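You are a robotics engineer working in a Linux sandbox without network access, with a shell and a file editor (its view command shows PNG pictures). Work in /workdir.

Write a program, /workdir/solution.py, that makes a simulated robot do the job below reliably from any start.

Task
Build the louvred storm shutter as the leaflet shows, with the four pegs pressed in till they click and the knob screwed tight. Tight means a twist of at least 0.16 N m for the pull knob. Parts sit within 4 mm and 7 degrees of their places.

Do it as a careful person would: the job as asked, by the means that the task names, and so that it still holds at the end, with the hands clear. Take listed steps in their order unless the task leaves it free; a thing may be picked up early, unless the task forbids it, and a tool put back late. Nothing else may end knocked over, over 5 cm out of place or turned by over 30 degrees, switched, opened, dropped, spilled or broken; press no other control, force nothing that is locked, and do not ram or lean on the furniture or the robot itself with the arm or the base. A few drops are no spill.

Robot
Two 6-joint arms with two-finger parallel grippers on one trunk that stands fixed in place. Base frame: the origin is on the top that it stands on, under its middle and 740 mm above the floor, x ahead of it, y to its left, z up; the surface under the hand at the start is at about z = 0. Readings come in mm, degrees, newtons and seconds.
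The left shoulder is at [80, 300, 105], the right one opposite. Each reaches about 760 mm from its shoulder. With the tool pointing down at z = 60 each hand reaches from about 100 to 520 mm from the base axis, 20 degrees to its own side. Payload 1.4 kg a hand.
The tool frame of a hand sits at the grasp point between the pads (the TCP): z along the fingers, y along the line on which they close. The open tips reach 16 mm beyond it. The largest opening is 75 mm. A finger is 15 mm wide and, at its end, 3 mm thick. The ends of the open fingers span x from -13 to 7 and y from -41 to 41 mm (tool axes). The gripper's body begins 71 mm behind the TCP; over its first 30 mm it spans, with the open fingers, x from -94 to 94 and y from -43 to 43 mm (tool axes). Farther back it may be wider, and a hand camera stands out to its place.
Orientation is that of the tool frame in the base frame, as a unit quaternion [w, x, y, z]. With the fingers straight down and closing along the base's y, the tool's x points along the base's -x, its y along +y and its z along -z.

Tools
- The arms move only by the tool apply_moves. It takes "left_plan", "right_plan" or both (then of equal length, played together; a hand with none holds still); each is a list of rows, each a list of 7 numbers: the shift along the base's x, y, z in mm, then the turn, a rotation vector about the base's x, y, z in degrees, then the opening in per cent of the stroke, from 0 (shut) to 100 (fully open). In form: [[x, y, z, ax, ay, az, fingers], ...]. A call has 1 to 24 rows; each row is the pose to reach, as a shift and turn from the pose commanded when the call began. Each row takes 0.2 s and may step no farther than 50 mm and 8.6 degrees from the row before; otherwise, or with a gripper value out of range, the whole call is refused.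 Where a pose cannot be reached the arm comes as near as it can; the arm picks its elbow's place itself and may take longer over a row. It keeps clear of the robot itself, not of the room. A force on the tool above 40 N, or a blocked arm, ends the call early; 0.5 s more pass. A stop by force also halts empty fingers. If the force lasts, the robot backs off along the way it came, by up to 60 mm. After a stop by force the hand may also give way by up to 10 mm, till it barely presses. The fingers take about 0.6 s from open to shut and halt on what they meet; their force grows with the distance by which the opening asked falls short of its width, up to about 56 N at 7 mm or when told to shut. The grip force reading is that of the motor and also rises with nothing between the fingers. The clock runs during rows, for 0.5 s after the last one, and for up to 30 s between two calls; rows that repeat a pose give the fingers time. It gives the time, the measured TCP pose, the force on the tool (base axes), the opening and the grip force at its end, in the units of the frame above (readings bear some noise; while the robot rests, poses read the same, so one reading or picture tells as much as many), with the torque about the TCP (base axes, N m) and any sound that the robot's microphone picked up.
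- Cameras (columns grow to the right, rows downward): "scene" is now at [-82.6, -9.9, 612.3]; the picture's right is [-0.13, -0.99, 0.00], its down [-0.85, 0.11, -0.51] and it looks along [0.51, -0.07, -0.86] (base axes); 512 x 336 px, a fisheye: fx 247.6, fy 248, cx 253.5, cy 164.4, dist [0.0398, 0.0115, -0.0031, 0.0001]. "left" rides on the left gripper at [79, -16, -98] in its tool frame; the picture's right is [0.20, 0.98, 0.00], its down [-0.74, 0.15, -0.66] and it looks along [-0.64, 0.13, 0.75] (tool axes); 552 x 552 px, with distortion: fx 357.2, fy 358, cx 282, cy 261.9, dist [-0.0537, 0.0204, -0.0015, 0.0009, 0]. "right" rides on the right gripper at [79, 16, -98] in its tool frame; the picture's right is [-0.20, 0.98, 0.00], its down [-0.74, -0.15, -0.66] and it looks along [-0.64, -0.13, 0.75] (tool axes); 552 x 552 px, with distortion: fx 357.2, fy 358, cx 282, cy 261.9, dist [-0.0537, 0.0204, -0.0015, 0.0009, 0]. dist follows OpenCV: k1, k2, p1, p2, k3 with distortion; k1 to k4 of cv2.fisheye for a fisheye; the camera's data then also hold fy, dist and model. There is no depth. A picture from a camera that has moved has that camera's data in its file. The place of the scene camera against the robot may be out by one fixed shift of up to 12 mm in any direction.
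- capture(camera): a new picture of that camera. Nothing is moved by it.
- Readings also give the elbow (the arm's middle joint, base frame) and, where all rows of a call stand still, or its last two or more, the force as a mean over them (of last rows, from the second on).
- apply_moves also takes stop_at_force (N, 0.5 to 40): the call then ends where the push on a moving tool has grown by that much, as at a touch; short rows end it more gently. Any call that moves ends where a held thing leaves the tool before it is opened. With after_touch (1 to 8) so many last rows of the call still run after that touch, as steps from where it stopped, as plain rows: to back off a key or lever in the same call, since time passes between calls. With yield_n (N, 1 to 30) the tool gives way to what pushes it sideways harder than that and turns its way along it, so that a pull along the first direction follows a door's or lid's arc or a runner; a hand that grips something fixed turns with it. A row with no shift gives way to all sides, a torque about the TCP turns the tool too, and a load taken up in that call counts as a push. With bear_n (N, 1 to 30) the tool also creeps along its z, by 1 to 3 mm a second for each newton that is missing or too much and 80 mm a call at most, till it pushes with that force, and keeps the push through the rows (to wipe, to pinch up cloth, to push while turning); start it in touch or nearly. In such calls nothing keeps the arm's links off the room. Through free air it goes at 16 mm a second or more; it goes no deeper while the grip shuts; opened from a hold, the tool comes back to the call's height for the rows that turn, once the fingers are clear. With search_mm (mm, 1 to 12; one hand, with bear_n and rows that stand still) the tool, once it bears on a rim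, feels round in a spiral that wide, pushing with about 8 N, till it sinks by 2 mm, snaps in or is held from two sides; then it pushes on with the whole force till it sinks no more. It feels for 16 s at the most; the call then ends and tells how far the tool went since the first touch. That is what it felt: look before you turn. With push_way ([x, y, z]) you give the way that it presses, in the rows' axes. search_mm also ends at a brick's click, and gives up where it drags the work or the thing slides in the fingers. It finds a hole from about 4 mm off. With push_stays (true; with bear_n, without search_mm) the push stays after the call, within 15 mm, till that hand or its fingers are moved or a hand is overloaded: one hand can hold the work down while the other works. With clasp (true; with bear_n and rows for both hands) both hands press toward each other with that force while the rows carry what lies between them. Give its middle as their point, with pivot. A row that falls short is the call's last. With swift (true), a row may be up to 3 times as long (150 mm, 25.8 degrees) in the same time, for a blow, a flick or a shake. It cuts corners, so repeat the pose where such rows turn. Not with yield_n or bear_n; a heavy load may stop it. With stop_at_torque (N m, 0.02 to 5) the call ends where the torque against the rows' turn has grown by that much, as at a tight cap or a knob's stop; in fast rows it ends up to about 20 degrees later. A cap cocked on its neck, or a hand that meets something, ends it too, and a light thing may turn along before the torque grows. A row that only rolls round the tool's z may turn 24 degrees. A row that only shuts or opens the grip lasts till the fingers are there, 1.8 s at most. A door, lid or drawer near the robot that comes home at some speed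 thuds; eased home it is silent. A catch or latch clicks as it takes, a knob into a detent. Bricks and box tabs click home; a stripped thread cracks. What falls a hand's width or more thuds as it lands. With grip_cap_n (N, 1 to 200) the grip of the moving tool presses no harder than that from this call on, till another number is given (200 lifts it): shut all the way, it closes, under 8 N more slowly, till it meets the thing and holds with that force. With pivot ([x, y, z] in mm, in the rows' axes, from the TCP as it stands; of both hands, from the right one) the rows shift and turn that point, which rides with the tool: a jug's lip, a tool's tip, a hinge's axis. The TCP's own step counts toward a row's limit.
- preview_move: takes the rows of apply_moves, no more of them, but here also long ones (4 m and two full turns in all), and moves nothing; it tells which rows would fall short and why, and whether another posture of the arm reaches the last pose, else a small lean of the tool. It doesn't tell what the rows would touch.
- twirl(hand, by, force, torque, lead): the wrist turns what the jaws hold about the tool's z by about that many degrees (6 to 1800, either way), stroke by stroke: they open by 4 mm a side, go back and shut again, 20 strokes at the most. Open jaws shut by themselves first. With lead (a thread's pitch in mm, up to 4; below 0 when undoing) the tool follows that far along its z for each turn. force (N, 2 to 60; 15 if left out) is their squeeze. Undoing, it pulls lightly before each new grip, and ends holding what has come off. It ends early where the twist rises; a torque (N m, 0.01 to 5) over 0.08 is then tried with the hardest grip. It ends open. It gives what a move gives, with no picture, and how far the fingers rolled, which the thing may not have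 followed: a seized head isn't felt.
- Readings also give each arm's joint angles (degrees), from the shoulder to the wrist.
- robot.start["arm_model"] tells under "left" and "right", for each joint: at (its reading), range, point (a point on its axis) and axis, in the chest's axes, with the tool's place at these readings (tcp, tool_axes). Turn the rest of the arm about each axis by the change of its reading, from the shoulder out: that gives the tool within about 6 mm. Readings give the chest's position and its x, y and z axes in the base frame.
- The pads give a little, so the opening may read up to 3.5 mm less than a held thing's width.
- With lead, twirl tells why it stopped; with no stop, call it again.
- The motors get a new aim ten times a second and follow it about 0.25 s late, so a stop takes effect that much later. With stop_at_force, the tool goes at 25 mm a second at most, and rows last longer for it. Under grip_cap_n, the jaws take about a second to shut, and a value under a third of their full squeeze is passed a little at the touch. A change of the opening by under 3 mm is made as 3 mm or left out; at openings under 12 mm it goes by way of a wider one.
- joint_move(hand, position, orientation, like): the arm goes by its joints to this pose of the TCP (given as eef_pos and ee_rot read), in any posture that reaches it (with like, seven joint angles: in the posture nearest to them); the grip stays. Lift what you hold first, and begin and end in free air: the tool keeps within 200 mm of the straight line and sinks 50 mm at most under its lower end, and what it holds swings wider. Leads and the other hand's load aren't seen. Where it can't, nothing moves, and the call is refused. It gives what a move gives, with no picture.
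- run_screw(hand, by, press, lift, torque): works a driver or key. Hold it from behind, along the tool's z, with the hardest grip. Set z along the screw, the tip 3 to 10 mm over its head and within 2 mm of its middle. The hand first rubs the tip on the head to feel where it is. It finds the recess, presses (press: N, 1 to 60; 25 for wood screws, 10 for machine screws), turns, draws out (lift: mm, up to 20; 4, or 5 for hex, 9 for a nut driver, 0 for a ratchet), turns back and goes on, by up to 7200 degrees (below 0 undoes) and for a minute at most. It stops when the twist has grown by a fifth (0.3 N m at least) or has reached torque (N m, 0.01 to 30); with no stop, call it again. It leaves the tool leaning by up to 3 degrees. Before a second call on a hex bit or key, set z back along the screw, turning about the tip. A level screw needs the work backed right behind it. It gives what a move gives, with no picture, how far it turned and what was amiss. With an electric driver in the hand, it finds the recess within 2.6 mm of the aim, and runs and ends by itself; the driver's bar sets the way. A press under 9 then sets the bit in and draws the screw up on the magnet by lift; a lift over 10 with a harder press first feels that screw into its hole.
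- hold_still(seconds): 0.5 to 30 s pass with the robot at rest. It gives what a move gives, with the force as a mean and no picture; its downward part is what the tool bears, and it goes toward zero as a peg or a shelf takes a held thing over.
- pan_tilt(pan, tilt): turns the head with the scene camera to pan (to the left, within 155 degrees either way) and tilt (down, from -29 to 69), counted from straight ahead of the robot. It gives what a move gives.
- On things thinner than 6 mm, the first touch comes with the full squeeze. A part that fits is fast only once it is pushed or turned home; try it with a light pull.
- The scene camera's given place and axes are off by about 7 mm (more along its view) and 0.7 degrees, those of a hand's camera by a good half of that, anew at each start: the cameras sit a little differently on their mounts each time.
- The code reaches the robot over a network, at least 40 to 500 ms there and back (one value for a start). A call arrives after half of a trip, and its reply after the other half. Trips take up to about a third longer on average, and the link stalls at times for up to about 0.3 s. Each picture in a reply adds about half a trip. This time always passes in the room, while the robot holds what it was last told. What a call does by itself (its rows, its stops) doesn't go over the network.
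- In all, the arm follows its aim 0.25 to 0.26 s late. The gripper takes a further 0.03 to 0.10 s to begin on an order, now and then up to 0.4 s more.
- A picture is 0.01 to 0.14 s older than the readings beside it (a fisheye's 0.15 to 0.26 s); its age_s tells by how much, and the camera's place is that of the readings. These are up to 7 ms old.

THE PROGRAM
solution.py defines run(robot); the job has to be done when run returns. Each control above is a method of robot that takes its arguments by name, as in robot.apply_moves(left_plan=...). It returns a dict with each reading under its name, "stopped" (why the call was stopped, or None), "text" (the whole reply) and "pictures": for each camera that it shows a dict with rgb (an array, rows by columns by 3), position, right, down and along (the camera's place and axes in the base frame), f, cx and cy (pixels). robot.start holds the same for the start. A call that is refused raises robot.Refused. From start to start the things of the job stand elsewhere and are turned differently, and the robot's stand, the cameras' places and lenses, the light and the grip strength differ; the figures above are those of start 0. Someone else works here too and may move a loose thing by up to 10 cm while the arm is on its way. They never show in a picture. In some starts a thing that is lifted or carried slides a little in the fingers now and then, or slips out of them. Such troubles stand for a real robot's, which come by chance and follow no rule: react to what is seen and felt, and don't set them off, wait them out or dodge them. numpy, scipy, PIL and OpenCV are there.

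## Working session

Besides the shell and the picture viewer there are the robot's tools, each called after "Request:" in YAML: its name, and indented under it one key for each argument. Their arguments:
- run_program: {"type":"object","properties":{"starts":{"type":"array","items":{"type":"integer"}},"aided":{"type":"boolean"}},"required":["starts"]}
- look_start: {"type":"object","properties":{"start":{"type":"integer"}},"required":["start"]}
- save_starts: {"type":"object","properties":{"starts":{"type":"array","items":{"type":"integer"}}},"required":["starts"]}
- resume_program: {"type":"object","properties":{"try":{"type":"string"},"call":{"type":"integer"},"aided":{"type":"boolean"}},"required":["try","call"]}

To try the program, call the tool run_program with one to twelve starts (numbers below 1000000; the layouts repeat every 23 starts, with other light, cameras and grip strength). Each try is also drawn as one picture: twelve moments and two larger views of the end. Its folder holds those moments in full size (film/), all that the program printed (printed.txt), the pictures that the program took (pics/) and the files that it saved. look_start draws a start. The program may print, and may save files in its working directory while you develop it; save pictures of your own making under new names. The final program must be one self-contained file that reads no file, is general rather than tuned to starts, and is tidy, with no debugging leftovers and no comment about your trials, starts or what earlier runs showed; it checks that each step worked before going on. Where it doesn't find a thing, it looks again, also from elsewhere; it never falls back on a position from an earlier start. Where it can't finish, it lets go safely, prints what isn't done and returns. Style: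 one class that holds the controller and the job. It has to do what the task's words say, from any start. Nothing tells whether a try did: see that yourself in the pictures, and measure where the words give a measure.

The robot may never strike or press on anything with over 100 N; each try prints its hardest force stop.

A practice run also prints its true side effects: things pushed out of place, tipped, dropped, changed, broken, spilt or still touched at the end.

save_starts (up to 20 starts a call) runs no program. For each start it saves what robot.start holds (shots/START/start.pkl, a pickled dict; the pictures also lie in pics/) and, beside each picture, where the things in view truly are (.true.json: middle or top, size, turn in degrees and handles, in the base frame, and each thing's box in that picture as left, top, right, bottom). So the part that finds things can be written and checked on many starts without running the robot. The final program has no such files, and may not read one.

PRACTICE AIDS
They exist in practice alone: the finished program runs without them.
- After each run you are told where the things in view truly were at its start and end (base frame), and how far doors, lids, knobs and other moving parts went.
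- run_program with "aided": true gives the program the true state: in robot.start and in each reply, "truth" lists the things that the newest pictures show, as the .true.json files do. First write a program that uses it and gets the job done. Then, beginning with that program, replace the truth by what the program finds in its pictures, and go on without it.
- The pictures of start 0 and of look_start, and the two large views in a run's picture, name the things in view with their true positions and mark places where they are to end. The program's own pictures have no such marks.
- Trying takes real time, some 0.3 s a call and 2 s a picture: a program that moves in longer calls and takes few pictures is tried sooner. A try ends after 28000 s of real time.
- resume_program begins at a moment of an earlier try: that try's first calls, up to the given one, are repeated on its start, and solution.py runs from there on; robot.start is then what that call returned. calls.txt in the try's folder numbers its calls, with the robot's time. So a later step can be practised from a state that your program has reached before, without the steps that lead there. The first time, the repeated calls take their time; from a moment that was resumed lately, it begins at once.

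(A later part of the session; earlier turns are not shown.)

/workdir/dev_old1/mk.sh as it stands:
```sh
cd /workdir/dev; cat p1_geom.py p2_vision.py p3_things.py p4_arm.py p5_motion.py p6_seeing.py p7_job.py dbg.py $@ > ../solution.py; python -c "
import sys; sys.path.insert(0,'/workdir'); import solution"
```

```bash
cd /workdir/dev; wc -l p*.py dbg.py; cat mk.sh; cat p1_geom.py
```

```text
   203 p1_geom.py
   257 p2_old.py
   280 p2_vision.py
   131 p3_things.py
   177 p4_arm.py
   226 p5_motion.py
   331 p6_seeing.py
   224 p7_job.py
   312 p8_build.py
   122 dbg.py
  2263 total
cd /workdir/dev; cat p1_geom.py p2_vision.py p3_things.py p4_arm.py p5_motion.py p6_seeing.py p7_job.py p8_build.py dbg.py $@ > ../solution.py; python -c "
import sys; sys.path.insert(0,'/workdir'); import solution"
"""Builds the louvred storm shutter: seven slats, two cover strips, four pegs and the pull knob."""
import itertools
import math

import cv2
import numpy as np
from scipy.sparse.csgraph import dijkstra
from scipy.spatial import ConvexHull
from scipy.spatial.distance import cdist
from scipy.spatial.transform import Rotation

# ---------------------------------------------------------------- poses (4 x 4; mm and degrees)

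X, Y, Z = np.eye(3)


def unit(v):
    return np.asarray(v, float) / np.linalg.norm(v)


def turn(rotvec):
    T = np.eye(4)
    T[:3, :3] = cv2.Rodrigues(np.radians(np.asarray(rotvec, float)))[0]
    return T


def shift(v):
    T = np.eye(4)
    T[:3, 3] = v
    return T


def fan(axis, angles):
    return np.array([turn(axis * degrees) for degrees in angles])


def combined(*factors):
    """All products of one pose out of each factor."""
    T = np.eye(4)[None]
    for factor in factors:
        T = (T[:, None] @ np.reshape(factor, (-1, 4, 4))).reshape(-1, 4, 4)
    return T


def cross(a, b):
    return a[..., [1, 2, 0]] * b[..., [2, 0, 1]] - a[..., [2, 0, 1]] * b[..., [1, 2, 0]]


def pose_of(position, x, z):
    """The pose with this z axis whose x axis lies nearest to the given x."""
    z = unit(z)
    y = unit(cross(z, np.asarray(x, float)))
    T = shift(position)
    T[:3, :3] = np.column_stack([cross(y, z), y, z])
    return T


def inverse(T):
    I = np.eye(4)
    I[:3, :3] = T[:3, :3].T
    I[:3, 3] = -T[:3, :3].T @ T[:3, 3]
    return I


def apply(T, points):
    return np.asarray(points, float) @ T[:3, :3].T + T[:3, 3]


def nudged(T, step):
    """T shifted by step[:3] and turned about its origin by step[3:], both in the outer axes."""
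    N = T.copy()
    N[:3, :3] = turn(step[3:])[:3, :3] @ T[:3, :3]
    N[:3, 3] += step[:3]
    return N


def gap(T, goal):
    """The step that nudges T onto goal."""
    rotvec = Rotation.from_matrix(goal[:3, :3] @ T[:3, :3].T).as_rotvec(degrees=True)
    return np.concatenate([goal[:3, 3] - T[:3, 3], rotvec])


def carried(offset):
    """Turns a step about one point into the same step about the point that lies offset from it."""
    A = np.eye(6)
    A[:3, 3:] = np.radians(cross(np.eye(3), offset)).T
    return A


def spread(T, mm, degrees):
    """The covariance of a step, from its spreads along and about the axes of T."""
    R = np.kron(np.eye(2), T[:3, :3])
    return R @ np.diag(np.concatenate([np.broadcast_to(mm, 3), np.broadcast_to(degrees, 3)]) ** 2.0) @ R.T


def length(v):
    return float(np.linalg.norm(v))


def angle(a, b):
    return math.degrees(math.acos(max(-1.0, min(1.0, float(unit(a) @ unit(b))))))


def heading(v):
    return math.degrees(math.atan2(v[1], v[0]))


# ---------------------------------------------------------------- the arms

HANDS = ("left", "right")
SIDE = {"left": 1.0, "right": -1.0}
LIMITS = np.array([[-148, 173], [-88, 118], [2, 175], [-88, 88], [2, 178], [-118, 118]], float)
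UPPER_ARM, FOREARM, WRIST_LINK, SHOULDER_OUT, ELBOW_STRAIGHT = 264.0, 252.25, 74.0, 20.0, 13.76
WRIST_IN_TOOL = np.array([-44.0, 0.0, -166.3])
DOWN = turn([0, 180, 0])
RAISED = np.array([0, -26, 74, 14, 90, 0.0])


def arm_base(hand):
    return np.array([60.0, 300.0 * SIDE[hand], 105.0])


def arm_chain(hand, q):
    """For six joint angles: the tool's pose, a point on each joint's axis, and the axes."""
    s = SIDE[hand]
    azimuth = math.radians(-s * q[0])
    out = np.array([math.cos(azimuth), math.sin(azimuth), 0.0])
    across = np.array([-out[1], out[0], 0.0])

    def rising(degrees):
        return out * math.cos(math.radians(degrees)) + Z * math.sin(math.radians(degrees))

    pitch = 90 - q[1] - q[2] - q[3]
    shoulder = arm_base(hand) + SHOULDER_OUT * out
    elbow = shoulder + UPPER_ARM * rising(90 - q[1])
    wrist = elbow + FOREARM * rising(90 + ELBOW_STRAIGHT - q[1] - q[2])
    centre = wrist + WRIST_LINK * rising(pitch)
    swing = rising(pitch + 90)
    T = np.eye(4)
    T[:3, :3] = np.column_stack([-swing, across, rising(pitch)])
    T = turn(swing * s * (q[4] - 90)) @ T @ turn(Z * -s * q[5])
    T[:3, 3] = centre - T[:3, :3] @ WRIST_IN_TOOL
    points = np.array([arm_base(hand), shoulder, elbow, wrist, centre, centre])
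    return T, points, np.array([-s * Z, across, across, across, s * swing, -s * T[:3, 2]])


def forward(hand, q):
    return arm_chain(hand, q)[0]


def jacobian(hand, q):
    """The tool's step (see gap) for one degree of each joint."""
    T, points, axes = arm_chain(hand, q)
    return np.vstack([np.radians(cross(axes, T[:3, 3] - points)).T, axes.T])


def joints_for(hand, T):
    """The joint angles for a tool pose, or for each of an array of them; NaN beyond the arm's length."""
    s = SIDE[hand]
    wx, wy, wz = np.moveaxis(T[..., :3, :3] @ WRIST_IN_TOOL + T[..., :3, 3] - arm_base(hand), -1, 0)
    azimuth = np.arctan2(wy, wx)
    ahead, left, up = (np.moveaxis(T[..., row, :3], -1, 0) for row in range(3))
    out, across = ahead * np.cos(azimuth) + left * np.sin(azimuth), left * np.cos(azimuth) - ahead * np.sin(azimuth)
    pitch = np.arctan2(up[2], out[2])
    pitch = pitch - 2 * np.pi * (pitch > np.pi / 2)
    swing = up * np.cos(pitch) - out * np.sin(pitch)
    x = np.hypot(wx, wy) - SHOULDER_OUT - WRIST_LINK * np.cos(pitch)
    z = wz - WRIST_LINK * np.sin(pitch)
    cosine = (x * x + z * z - UPPER_ARM ** 2 - FOREARM ** 2) / (2 * UPPER_ARM * FOREARM)
    bend = np.arccos(np.where(np.abs(cosine) > 1, np.nan, cosine))
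    rise = np.arctan2(z, x) + np.arctan2(FOREARM * np.sin(bend), UPPER_ARM + FOREARM * cosine)
    q = np.stack([-s * azimuth, -rise, bend, rise - bend - pitch, s * np.arcsin(np.clip(across[2], -1, 1)),
                  -s * np.arctan2(swing[1], -swing[0])], -1)
    return np.degrees(q) + [0, 90, ELBOW_STRAIGHT, -ELBOW_STRAIGHT, 90, 0]


def joint_room(q):
    """Degrees to the nearest joint limit, or to an arm so straight or so folded that it is hard to steer."""
    leans = np.radians(np.cumsum(q[..., 1:4], -1) - [0, ELBOW_STRAIGHT, 0])
    wrist_out = SHOULDER_OUT + np.sin(leans) @ [UPPER_ARM, FOREARM, WRIST_LINK]
    room = np.minimum(q - LIMITS[:, 0], LIMITS[:, 1] - q).min(-1)
    return np.fmax(np.minimum(room, np.minimum((q[..., 2] - 24) / 2, (wrist_out - 45) / 3)), -90.0)


def cheapest_path(costs, checked_cost, patience):
    """The nodes that lead from node 0 to node 1, or None; each edge's cost is checked only when it is needed."""
    known = set()
    for _ in range(patience):
        before = dijkstra(costs, indices=0, return_predecessors=True)[1]
        if before[1] < 0:
            break
        path = [1]
        while path[0]:
            path.insert(0, int(before[path[0]]))
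        fresh = [edge for edge in zip(path, path[1:]) if edge not in known]
        if not fresh:
            return path
        for edge in fresh:
            known.add(edge)
            costs[edge] = checked_cost(*edge)
            if costs[edge] == math.inf:
                break
    return None
```

```bash
cd /workdir/dev; cat p2_vision.py p3_things.py
```

```text
# ---------------------------------------------------------------- shapes and their fit to pictures

def box(x, y, z):
    return np.array(list(itertools.product(x, y, z)), float)


def prism(outline, x):
    return np.array([[a, y, z] for a in x for y, z in outline], float)


def lathe(profile, centre=(0, 0), sides=20):
    """The corners of a body turned about z; profile lists (radius, z)."""
    a = np.linspace(0, 2 * np.pi, sides, endpoint=False)
    grow = 2 / (1 + math.cos(math.pi / sides))
    return np.array([[centre[0] + r * grow * math.cos(t), centre[1] + r * grow * math.sin(t), z]
                     for r, z in profile for t in a])


class Shape:
    """A rigid thing of one colour: convex solids, their edges as points, and the rims of its holes."""

    def __init__(self, colour, solids, step=3.0, holes=(), enough=25):
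        self.colour, self.solids, self.corners, self.enough = colour, solids, np.vstack(solids), enough
        self.radius = np.linalg.norm(self.corners, axis=1).max()
        self.boxes = np.array([[corners.min(0), corners.max(0)] for corners in solids])
        faces, samples = [], []
        for corners in solids:
            hull = ConvexHull(corners)
            faces.append(np.unique(hull.equations.round(5), axis=0))
            for i, j in itertools.product(range(len(hull.simplices)), range(3)):
                k = hull.neighbors[i, j]
                n1, n2 = hull.equations[i, :3], hull.equations[k, :3]
                if k > i and n1 @ n2 < 0.999:
                    a, b = corners[np.delete(hull.simplices[i], j)]
                    count = max(1, round(length(b - a) / step))
                    samples += [[a + (b - a) * (n + 0.5) / count, unit(b - a), n1, n2] for n in range(count)]
        most = max(map(len, faces))
        self.planes = np.array([np.vstack([f] + [f[:1]] * (most - len(f))) for f in faces], np.float32)
        rims = []
        for centre, radius, up in holes:
            for t in np.linspace(0, 2 * np.pi, 16, endpoint=False):
                out = np.array([math.cos(t), math.sin(t), 0.0])
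                rims.append([centre + radius * out, cross(Z, out), up * Z, -out])
        self.points, self.tangents, self.left, self.right = np.array(samples + rims).transpose(1, 0, 2)
        self.rim = np.arange(len(self.points)) >= len(samples)

    def hit(self, T, origin, rays, margin=0.0):
        """For each ray: how far it goes till it meets the shape at pose T, and the normal there."""
        normals = self.planes[..., :3] @ T[:3, :3].T.astype(np.float32)
        outside = (self.planes[..., :3] @ apply(inverse(T), origin) + self.planes[..., 3] - margin).astype(np.float32)
        slope = np.einsum("sfk,mk->sfm", normals, rays.astype(np.float32), optimize=True)
        slope[np.abs(slope) < 1e-7] = 1e-7
        reach = -outside[..., None] / slope
        entry = np.where(slope < 0, reach, -np.inf)
        near, far = entry.max(1), np.where(slope > 0, reach, np.inf).min(1)
        near[(near > far) | (near < 0)] = np.inf
        solid, each = near.argmin(0), np.arange(len(rays))
        return near[solid, each], normals[solid, entry[solid, :, each].argmax(1)]

    def footprint(self, T, cell):
        """A filter for maps seen from above that answers to the shape at T, and to nothing round it."""
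        half = int(np.linalg.norm(apply(T, self.corners)[:, :2], axis=1).max() / cell) + 8
        inside = np.zeros((2 * half + 1, 2 * half + 1), np.uint8)
        for solid in self.solids:
            outline = np.round((apply(T, solid)[:, 1::-1] / cell + half) * 16).astype(np.int32)
            cv2.fillConvexPoly(inside, cv2.convexHull(outline), 1, shift=4)
        ring = cv2.dilate(inside, np.ones((13, 13))) - cv2.dilate(inside, np.ones((7, 7)))
        return (inside / inside.sum() - ring / ring.sum()).astype(np.float32)


class Picture:
    """A camera's picture, balanced by the bench's colour, with the camera's lens and pose."""

    def __init__(self, data, pose, balance=None):
        self.pose, self.fisheye = pose, data["model"] == "fisheye"
        self.K = np.array([[data["f"], 0, data["cx"]], [0, data["fy"], data["cy"]], [0, 0, 1.0]])
        self.dist = np.asarray(data["dist"], float)
        self.rgb = cv2.GaussianBlur(data["rgb"].astype(np.float32), (0, 0), 0.6)
        self.size = np.array(self.rgb.shape[1::-1])
        log = np.log(self.rgb + 4)
        red, blue = log[..., 0] - log[..., 1], log[..., 2] - log[..., 1]
        if balance is None:
            bench = (red > 0.15) & (red < 0.55) & (blue < -0.25) & (blue > -0.75)
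            balance = (0, 0, 4.7)
            if bench.any():
                balance = np.median(red[bench]) - 0.3, np.median(blue[bench]) + 0.39, np.median(log[bench, 1])
        self.balance = balance
        self.red, self.blue, self.light = red - balance[0], blue - balance[1], log[..., 1]
        self.masks = {}

    def mask(self, colour):
        """How surely each pixel has this colour, from 0 to 1."""
        if colour not in self.masks:
            def over(value, threshold, width):
                return np.clip((value - threshold) / width + 0.5, 0, 1)
            red, blue = self.red, self.blue
            if colour == "teal":
                mask = over(-red, 0.36, 0.3)
            elif colour == "yellow":
                mask = over(-blue, 0.72, 0.25)
            elif colour == "brown":
                shaded = over(self.balance[2] - self.light, 1.0, 0.3) * over(red, 0.3, 0.12) * over(blue, -0.75, 0.2)
                mask = np.maximum(over(red + 0.77 * blue, 0.075, 0.09) * over(red, 0.14, 0.1), shaded)
            elif colour == "wood":
                mask = over(-np.abs(red - 0.27), -0.17, 0.06) * over(-np.abs(blue + 0.4), -0.16, 0.06)
            elif colour == "pale":
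                wood = self.mask("wood")
                usual = cv2.blur(self.light * wood, (101, 101)) / (cv2.blur(wood, (101, 101)) + 1e-4)
                mask = over(self.light - usual - 2 * (red - 0.3), 0.22, 0.35) * wood
            elif colour == "bright":
                mask = self.mask("white") * over(self.light - cv2.blur(self.light, (9, 9)), 0.1, 0.25)
            elif colour == "white":
                mask = over(blue, -0.27, 0.14) * over(red, -0.16, 0.15) * over(-red, -0.2, 0.12)
            else:
                mask = over(-self.light, -4.55, 0.3) * over(blue, -0.3, 0.15) * over(red, -0.25, 0.15)
            self.masks[colour] = mask.astype(np.float32)
        return self.masks[colour]

    def project(self, points):
        """Pixels of points given in the base frame; far outside the picture for what it cannot show."""
        p = apply(inverse(self.pose), points)
        ahead = np.maximum(p[..., 2], 1e-3)
        x, y = p[..., 0] / ahead, p[..., 1] / ahead
        r2, k = x * x + y * y + 1e-12, self.dist
        if self.fisheye:
            t = np.arctan(np.sqrt(r2))
            scale = t * (1 + k[0] * t ** 2 + k[1] * t ** 4 + k[2] * t ** 6 + k[3] * t ** 8) / np.sqrt(r2)
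            x, y = x * scale, y * scale
        else:
            r2 = np.minimum(r2, 2.0)
            scale = 1 + k[0] * r2 + k[1] * r2 ** 2 + k[4] * r2 ** 3
            near = r2 < 2.0
            x, y = (x * scale + near * (2 * k[2] * x * y + k[3] * (r2 + 2 * x * x)),
                    y * scale + near * (2 * k[3] * x * y + k[2] * (r2 + 2 * y * y)))
        return np.stack([self.K[0, 0] * x + self.K[0, 2], self.K[1, 1] * y + self.K[1, 2]], -1)

    def rays(self, pixels):
        undistort = cv2.fisheye.undistortPoints if self.fisheye else cv2.undistortPoints
        flat = undistort(np.asarray(pixels, float).reshape(-1, 1, 2), self.K, self.dist)[:, 0]
        rays = np.column_stack([flat, np.ones(len(flat))]) @ self.pose[:3, :3].T
        return rays / np.linalg.norm(rays, axis=1, keepdims=True)

    def on_level(self, pixels, z):
        """Where the sight lines of these pixels meet the height z."""
        rays, eye = self.rays(pixels), self.pose[:3, 3]
        return eye + rays * ((z - eye[2]) / np.minimum(rays[:, 2], -0.02))[:, None]

    def shows(self, pixels, border=3):
        return ((pixels >= border) & (pixels <= self.size - 1 - border)).all(-1)

    def sample(self, image, pixels):
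        pixels = np.clip(pixels, -9, 9999).astype(np.float32)
        return cv2.remap(image, pixels[..., 0], pixels[..., 1], cv2.INTER_LINEAR, borderMode=cv2.BORDER_REPLICATE)

    def hidden(self, points, others, slack=1.0, margin=0.0):
        """Which points lie behind one of the others, a list of (shape, pose), grown by the margin."""
        eye = self.pose[:3, 3]
        depth = np.linalg.norm(points - eye, axis=1)
        covered = np.zeros(len(points), bool)
        for shape, T in others if len(points) else ():
            covered |= shape.hit(T, eye, (points - eye) / depth[:, None], margin)[0] < depth - slack
        return covered

    def edges(self, shape, T, others):
        """The edge points of the shape at T that can be seen: their indices and sides.

        The side is 1 or -1 for a point of the outline (which way the shape lies), and 0 for a crease.
        """
        eye = self.pose[:3, 3]
        points = apply(T, shape.points)
        depth = np.linalg.norm(points - eye, axis=1)
        sight = (points - eye) / depth[:, None]
        own = sight @ T[:3, :3]
        facing1, facing2 = (own * shape.left).sum(1), (own * shape.right).sum(1)
        sharp = (shape.left * shape.right).sum(1) < 0.6
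        wanted = np.where(shape.rim, facing1 < -0.25, (facing1 * facing2 < 0) | (sharp & (facing1 < 0)))
        across = cross(sight, shape.tangents @ T[:3, :3].T)
        spread = np.linalg.norm(across, axis=1)
        index = np.flatnonzero(wanted & (spread > 0.15) & self.shows(self.project(points)))
        if not len(index):
            return index, index
        depth, points = depth[index], points[index]
        probes = sight[index] + np.array([-2.2, -0.4, 0.4, 2.2])[:, None, None] * (
            across[index] / spread[index, None] / self.K[0, 0])
        far, normal = shape.hit(T, eye, probes.reshape(-1, 3))
        far, normal = far.reshape(4, -1), normal.reshape(4, -1, 3)
        met = np.isfinite(far)
        seen = (far[1:3] > depth - 2.5).any(0) & (far[1:3] > depth - 6).all(0) & met[1:3].any(0)
        outline = (met[0] == met[1]) & (met[2] == met[3]) & (met[1] != met[2])
        far = np.minimum(far, 1e5)
        crease = met.all(0) & ((normal[1] * normal[2]).sum(1) < 0.7) & (
            (normal[0] * normal[1]).sum(1) > 0.9) & ((normal[2] * normal[3]).sum(1) > 0.9)
        seen &= outline | (crease & (shape.colour != "dark")) | shape.rim[index]
        for other, U in others:
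            near = other.hit(U, eye, probes[[0, 3]].reshape(-1, 3))[0].reshape(2, -1)
            seen &= (near > depth - 1.5).all(0)
            if other.colour == shape.colour:
                outline &= np.isinf(near).all(0)
        side = np.where(outline, np.where(met[2], 1, -1), 0)
        return index[seen], side[seen]

    def seek_edges(self, colour, pixels, across, side, reach):
        """Looks along each normal for the edge; gives its offset in pixels and how clear it is."""
        pitch = 0.5 if reach < 8 else 1.0
        wing = round(2 / pitch)
        offsets = np.arange(-round(reach / pitch) - wing - 1, round(reach / pitch) + wing + 2) * pitch
        line = pixels[:, None] + offsets[:, None] * across[:, None]
        along = across[:, None, ::-1] * [1, -1]
        rgb = sum(self.sample(self.rgb, line + along * k) for k in (-1.2, 0, 1.2)) / 3
        member = sum(self.sample(self.mask(colour), line + along * k) for k in (-1.2, 0, 1.2)) / 3
        slope = np.linalg.norm(rgb[:, wing + 1:1 - wing] - rgb[:, wing - 1:-wing - 1], axis=2) / (2 * pitch)
        before, after = member[:, :-2 * wing], member[:, 2 * wing:]
        belongs = np.where(side[:, None] == 0, 0.7 * np.maximum(before, after), side[:, None] * (after - before))
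        if reach < 6 and colour == "white":
            belongs = np.maximum(belongs, 0.4 * np.minimum(before, after))
        peak = (slope[:, 1:-1] >= slope[:, :-2]) & (slope[:, 1:-1] > slope[:, 2:])
        offsets = offsets[wing + 1:-wing - 1]
        clear = (np.maximum(belongs, 0) * slope ** 2 / (slope ** 2 + 30))[:, 1:-1] * peak
        clear *= self.shows(line[:, wing + 1:-wing - 1], 1)
        best, each = (clear * np.exp(-0.5 * (offsets / reach) ** 2)).argmax(1), np.arange(len(pixels))
        a, b, c = (slope[each, best + k] for k in range(3))
        between = np.clip(0.5 * (a - c) / np.minimum(a - 2 * b + c, -1e-6), -0.5, 0.5)
        return offsets[best] + between * pitch, clear[each, best]

    def normals(self, points, tangents):
        """Pixels of edge points and the edges' normals in the picture."""
        pixels = self.project(points)
        run = self.project(points + 0.2 * tangents) - pixels
        run /= np.linalg.norm(run, axis=1, keepdims=True) + 1e-9
        return pixels, run[:, ::-1] * [-1, 1]

    def fit(self, shape, guess, doubt, others=(), reach=12.0, start=None):
        """Moves the shape onto the picture's edges; doubt is the covariance of the guess (see spread)."""
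        T, trust = guess if start is None else start, np.linalg.inv(doubt)
        result = Fit(guess, np.zeros((6, 6)), np.zeros(1, bool), np.zeros(1, bool))
        reaches = [reach * 0.6 ** n for n in range(9) if reach * 0.6 ** n > 3] + [3.0, 2.0]
        seen_at = None
        for reach in reaches:
            if seen_at is None or np.abs(self.project(apply(T, shape.points[index])) - seen_at).max() > 2:
                index, side = self.edges(shape, T, others)
                if len(index) < 6:
                    return result
                seen_at = self.project(apply(T, shape.points[index]))
            use = (side != 0) | (reach < 6) | ((side != 0).sum() < 12)
            local, tangents = shape.points[index[use]], shape.tangents[index[use]] @ T[:3, :3].T
            pixels, across = self.normals(apply(T, local), tangents)
            offset, clear = self.seek_edges(shape.colour, pixels, across, side[use], reach)
            found = pixels + across * offset[:, None]
            for scale in (0.5, 0.3, 0.2):
                points = apply(T, local)
                pixels = self.project(points)
                miss = ((found - pixels) * across).sum(1)
                rate = np.column_stack([((self.project(points + 0.1 * e) - pixels) * across).sum(1) * 10
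                                        for e in np.eye(3)])
                J = np.hstack([rate, np.radians(cross(points - T[:3, 3], rate))])
                sigma = max(0.5, reach * scale)
                weight = clear * (clear > 0.12) / (1 + (miss / sigma) ** 2) ** 2 / sigma ** 2
                weight /= 2 + len(miss) / 60
                evidence = J.T @ (J * weight[:, None])
                T = nudged(T, np.linalg.solve(evidence + trust, J.T @ (weight * miss) + trust @ gap(T, guess)))
        good = (clear > 0.12) & (np.abs(miss) < 1.2)
        result = Fit(T, evidence, good, np.abs(shape.tangents[index[use], 0]) < 0.7)
        result.marks = pixels, found, good, index[use], across
        return result


class Fit:
    """A fitted pose, the inverse covariance that the picture lends it, and the edge points that agree.

    ends is their share among the edges that cross the shape's x axis, and so place a long part lengthwise.
    """

    def __init__(self, pose, evidence, good, crosswise):
        self.pose, self.evidence, self.count, self.share = pose, evidence, good.sum(), good.mean()
        self.ends = good[crosswise].sum() / max(crosswise.sum(), 8)

    def worth(self):
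        return self.count * self.share


# ---------------------------------------------------------------- the parts and the gripper

RAIL_TOP, COMB_TOP, COMB_FLOOR, STUD_TOP = 49.4, 41.6, 6.3, 59.0
SLOT_PITCH, SLOT_LEAN = 34.0, 40.0
KNOB_GRIP, TIGHT = 12.0, 0.28
PEG_HOLES = [np.array([89.25 * a, 136.2 * b, COMB_TOP]) for a in (1, -1) for b in (1, -1)]
CAMERA_MOUNT = pose_of([78.6, 16.3, -97.9], [-0.203, 0.9792, 0], [-0.6432, -0.1333, 0.754])


def frame_solids():
    """The frame, its origin on the bench under its middle, its left end towards y."""
    def wall(slot, outline):
        return [(y - SLOT_PITCH * slot, z) for y, z in outline]

    upper = [(121.3, COMB_FLOOR - 0.01), (95.8, 36.7), (94.1, COMB_TOP)]
    lower = [(111.9, COMB_FLOOR - 0.01), (84.3, 39.2), (78.6, COMB_TOP)]
    teeth = [upper + [(149, 6), (149, COMB_TOP)], wall(6, lower) + [(-149, 6), (-149, COMB_TOP)]]
    teeth += [wall(slot, lower) + wall(slot + 1, upper) for slot in range(6)]
    solids = []
    for s in (1, -1):
        comb = [s * 78.3, s * 101]
        solids += [box([s * 100.4, s * 115], [-170, 170], [0, RAIL_TOP]),
                   box([-115, 115], [s * 148.5, s * 170], [0, RAIL_TOP]), box(comb, [-149, 149], [0, COMB_FLOOR])]
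        solids += [prism(tooth, comb) for tooth in teeth]
    return solids


def gripper_solids(hand, width):
    """Fingers, carriage and body in the tool's frame; the left gripper mirrors the right one."""
    waist = [[-28.4, 0.8, -11.8], [6.7, 0.75, -11.8], [6.7, 7.5, -11.8], [-22.4, 4.8, -11.8]]
    tip = waist + [[6.7, 0, 15], [-4.2, 0, 15], [6.7, 2.8, 15], [-4.2, 2.8, 15], [-17, 0.05, 1]]
    solids = [box([-20, 6.7], np.array([-23.1, 35.4]) - width / 2, [-64, -70]), box([-94, 0], [-44, 37], [-70.8, -100])]
    for s, thick, top in ((1, 26.1, -62.2), (-1, 23.1, -65)):
        root = waist + [[6.7, 22.9, -48.6], [6.7, thick, -56.6], [6.7, thick, top], [6.7, 4.1, top],
                        [-62.3, 3.15, -48.8], [-72.3, 4.65, top], [-30, thick - 2, top]]
        solids += [(np.array(piece) + Y * width / 2) * [1, s, 1] for piece in (tip, root)]
    return [solid * [1, -SIDE[hand], 1] for solid in solids]


def nominal_mount(hand):
    return CAMERA_MOUNT if hand == "right" else np.diag([1, -1, 1, 1.0]) @ CAMERA_MOUNT @ np.diag([-1, 1, 1, 1.0])


TIP_CORNERS = np.array([[6.7, 0, 15], [-4.2, 0, 15], [-17, 0, 1]])
PAD = np.array([0, 0, 9.0])


class Grasp:
    """A way to hold a part: the tool's pose in the part's frame, the width held, and what speaks against it."""

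    def __init__(self, pose, width, cost=0.0, final=True):
        self.pose, self.width, self.cost, self.final = pose, width, cost, final
        self.opening = width + 18


def pinches(spot, down, along, depth, width, pitches, best=0, cost=0.0, final=False):
    """Grasps that reach depth beyond spot, the camera towards along and raised by each pitch.

    Only a final grasp serves to put the part in its seat; the others serve to turn it or pass it on.
    """
    grasps = []
    for pitch in pitches:
        c, s = math.cos(math.radians(pitch)), math.sin(math.radians(pitch))
        T = pose_of(spot, along * c - down * s, down * c + along * s) @ shift(-PAD)
        T = shift(down * (depth - ((apply(T, TIP_CORNERS) - spot) @ down).max())) @ T
        grasps.append(Grasp(T, width, cost + (pitch - best) ** 2 / 500, final))
    return grasps


class Kind(Shape):
    """A kind of thing to be found: how many there are, and the poses in which one can lie on the bench.

    A part also has the turns that leave it looking the same, and its grasps.
    """

    def __init__(self, name, count, colour, solids, rests=(np.eye(4),), turns=(np.eye(4),), grasps=(), **options):
        super().__init__(colour, solids, **options)
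        self.name, self.count, self.turns, self.grasps = name, count, np.array(turns), grasps
        self.rests = [shift(-Z * apply(T, self.corners)[:, 2].min()) @ T for T in rests]
        self.round = len(turns) > 4


FLIPS, ROLLS = [np.eye(4), turn(X * 180), turn(Y * 180), turn(Z * 180)], fan(Z, range(0, 360, 15))
FRAME = Kind("frame", 1, "teal", frame_solids(), step=4.0, holes=[(hole, 4.4, 1) for hole in PEG_HOLES])
SLAT = Kind("slat", 7, "white", [box([-98.5, 98.5], [-3, 3], [-20.5, 20.5])], [turn(X * 90)], FLIPS,
            pinches(np.array([43.5, 0, 20.5]), -Z, X, 16, 6, range(-50, 31, 10), -5, final=True)
            + pinches(np.array([18, 0, 20.5]), -Z, X, 16, 6, range(-20, 21, 10), cost=2.5, final=True)
            + pinches(np.array([-20, 0, 20.5]), -Z, X, 16, 6, range(-20, 21, 20), cost=2.5)
            + pinches(np.array([43.5, 3, 0]), -Y, X, 5, 41, range(-45, 31, 15)))
STRIP = Kind("cover strip", 2, "yellow", [box([-147, 147], [-10.2, 10.2], [-6.1, 6.1])], fan(X, (0, 90)), FLIPS,
             pinches(np.array([85, 0, 6]), -Z, X, 5.5, 20, range(-30, 31, 10), final=True)
             + pinches(np.array([45, 0, 6]), -Z, X, 10, 20, range(-45, 31, 15))
             + pinches(np.array([45, 10, 0]), -Y, X, 14, 12, range(-45, 31, 15)),
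             holes=[(np.array([x, 0, 6.1 * up]), 4.5, up) for x in (-136.2, 136.2) for up in (1, -1)])
PEG = Kind("peg", 4, "brown", [lathe([(8, -7.6), (8, 5), (5.5, 8)]), lathe([(2.6, -33), (4, -29.3), (4, -7)])],
           fan(Y, (-90, 180)), ROLLS,
           pinches(np.array([8, 0, -1]), -X, -Z, 15, 16, (30, 35), 35, final=True)
           + pinches(np.array([8, 0, -1]), -X, Z, 15, 16, (-40, -44, -48), -40, final=True)
           + pinches(np.array([8, 0, -1]), -X, -Z, 15, 16, (-48, *range(-40, 21, 10)))
           + pinches(np.array([8, 0, -1]), -X, Z, 15, 16, range(-30, 31, 10))
           + pinches(np.array([8, 0, -12.5]), -X, Y, 15, 41, (-48, *range(-40, 31, 10)), cost=1.5)
           + pinches(np.array([8, 0, -12.5]), -X, -Y, 15, 41, (-48, *range(-40, 31, 10)), cost=1.5),
           step=1.5, enough=12)
KNOB = Kind("knob", 1, "yellow", [lathe([(14, -0.2), (14, 10), (8.6, 14)]), lathe([(9, -14), (9, 0.5)])],
            fan(Y, (0, -90, 180)), ROLLS,
            pinches(np.array([0, 0, 5]), -Z, X, 7, 28, (0,), final=True)
            + pinches(np.array([0, 0, 5]), -Z, X, 10, 28, (-51, -48, *range(-45, 46, 10)), cost=0.3)
            + pinches(np.array([0, 0, 5]), Z, X, 7.5, 28, range(-45, 41, 15), cost=0.3),
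            step=1.5, enough=15)
PARTS = SLAT, STRIP, PEG, KNOB
RACK_SLOTS = [shift([0, 31 * n, 28.5]) for n in range(-3, 4)]
RACK = Kind("rack of slats", 1, "white", [apply(slot, SLAT.corners) for slot in RACK_SLOTS], step=4.0)
RACK.rests = [np.eye(4)]
BLOCK = Kind("peg block", 1, "pale", [box([-95, 95], [-25, 25], [0, 22])])
REST = Kind("rest", 1, "pale", [box([x - 8, x + 8], [-50, 50], [0, 14]) for x in (-90, 90)]
            + [box([-90, 90], [-8, 8], [0, 10])])
LEAFLET = Kind("leaflet", 1, "white", [prism([(0.577 * z, z), (0.577 * (z + 53), z + 53), (190, z), (190, z + 53)],
                                             [-210, 210]) for z in range(0, 265, 53)], step=10.0)
HOLDER = Shape("pale", [box([-70, 70], [-111, 111], [0, 22])])
BATTENS = Shape("pale", [box([s * 115, s * 131], [-95, 95], [0, 20]) for s in (1, -1)]
                + [box([-65, 65], [s * 170, s * 186], [0, 20]) for s in (1, -1)], 100.0)
STUD = Shape("dark", [box([-4, 4], [155, 163], [RAIL_TOP, STUD_TOP])])
WALL = Shape("wood", [box([-900, 900], [-100, 0], [0, 900])], 1000.0)
TRUNK = Shape("dark", [box([-120, 40], [-58, 58], [0, 700])]
              + [box([-8, 128], [y - 68, y + 68], [0, 88]) for y in (-300, 300)]
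              + [box([10, 110], [y - 114, y + 114], [0, 34]) for y in (-300, 300)], 100.0)

CELL = 2.0
MAP = np.stack(np.meshgrid(np.arange(-80, 780, CELL), np.arange(-1100, 1100, CELL), 0, indexing="ij"), -1)[:, :, 0]
```

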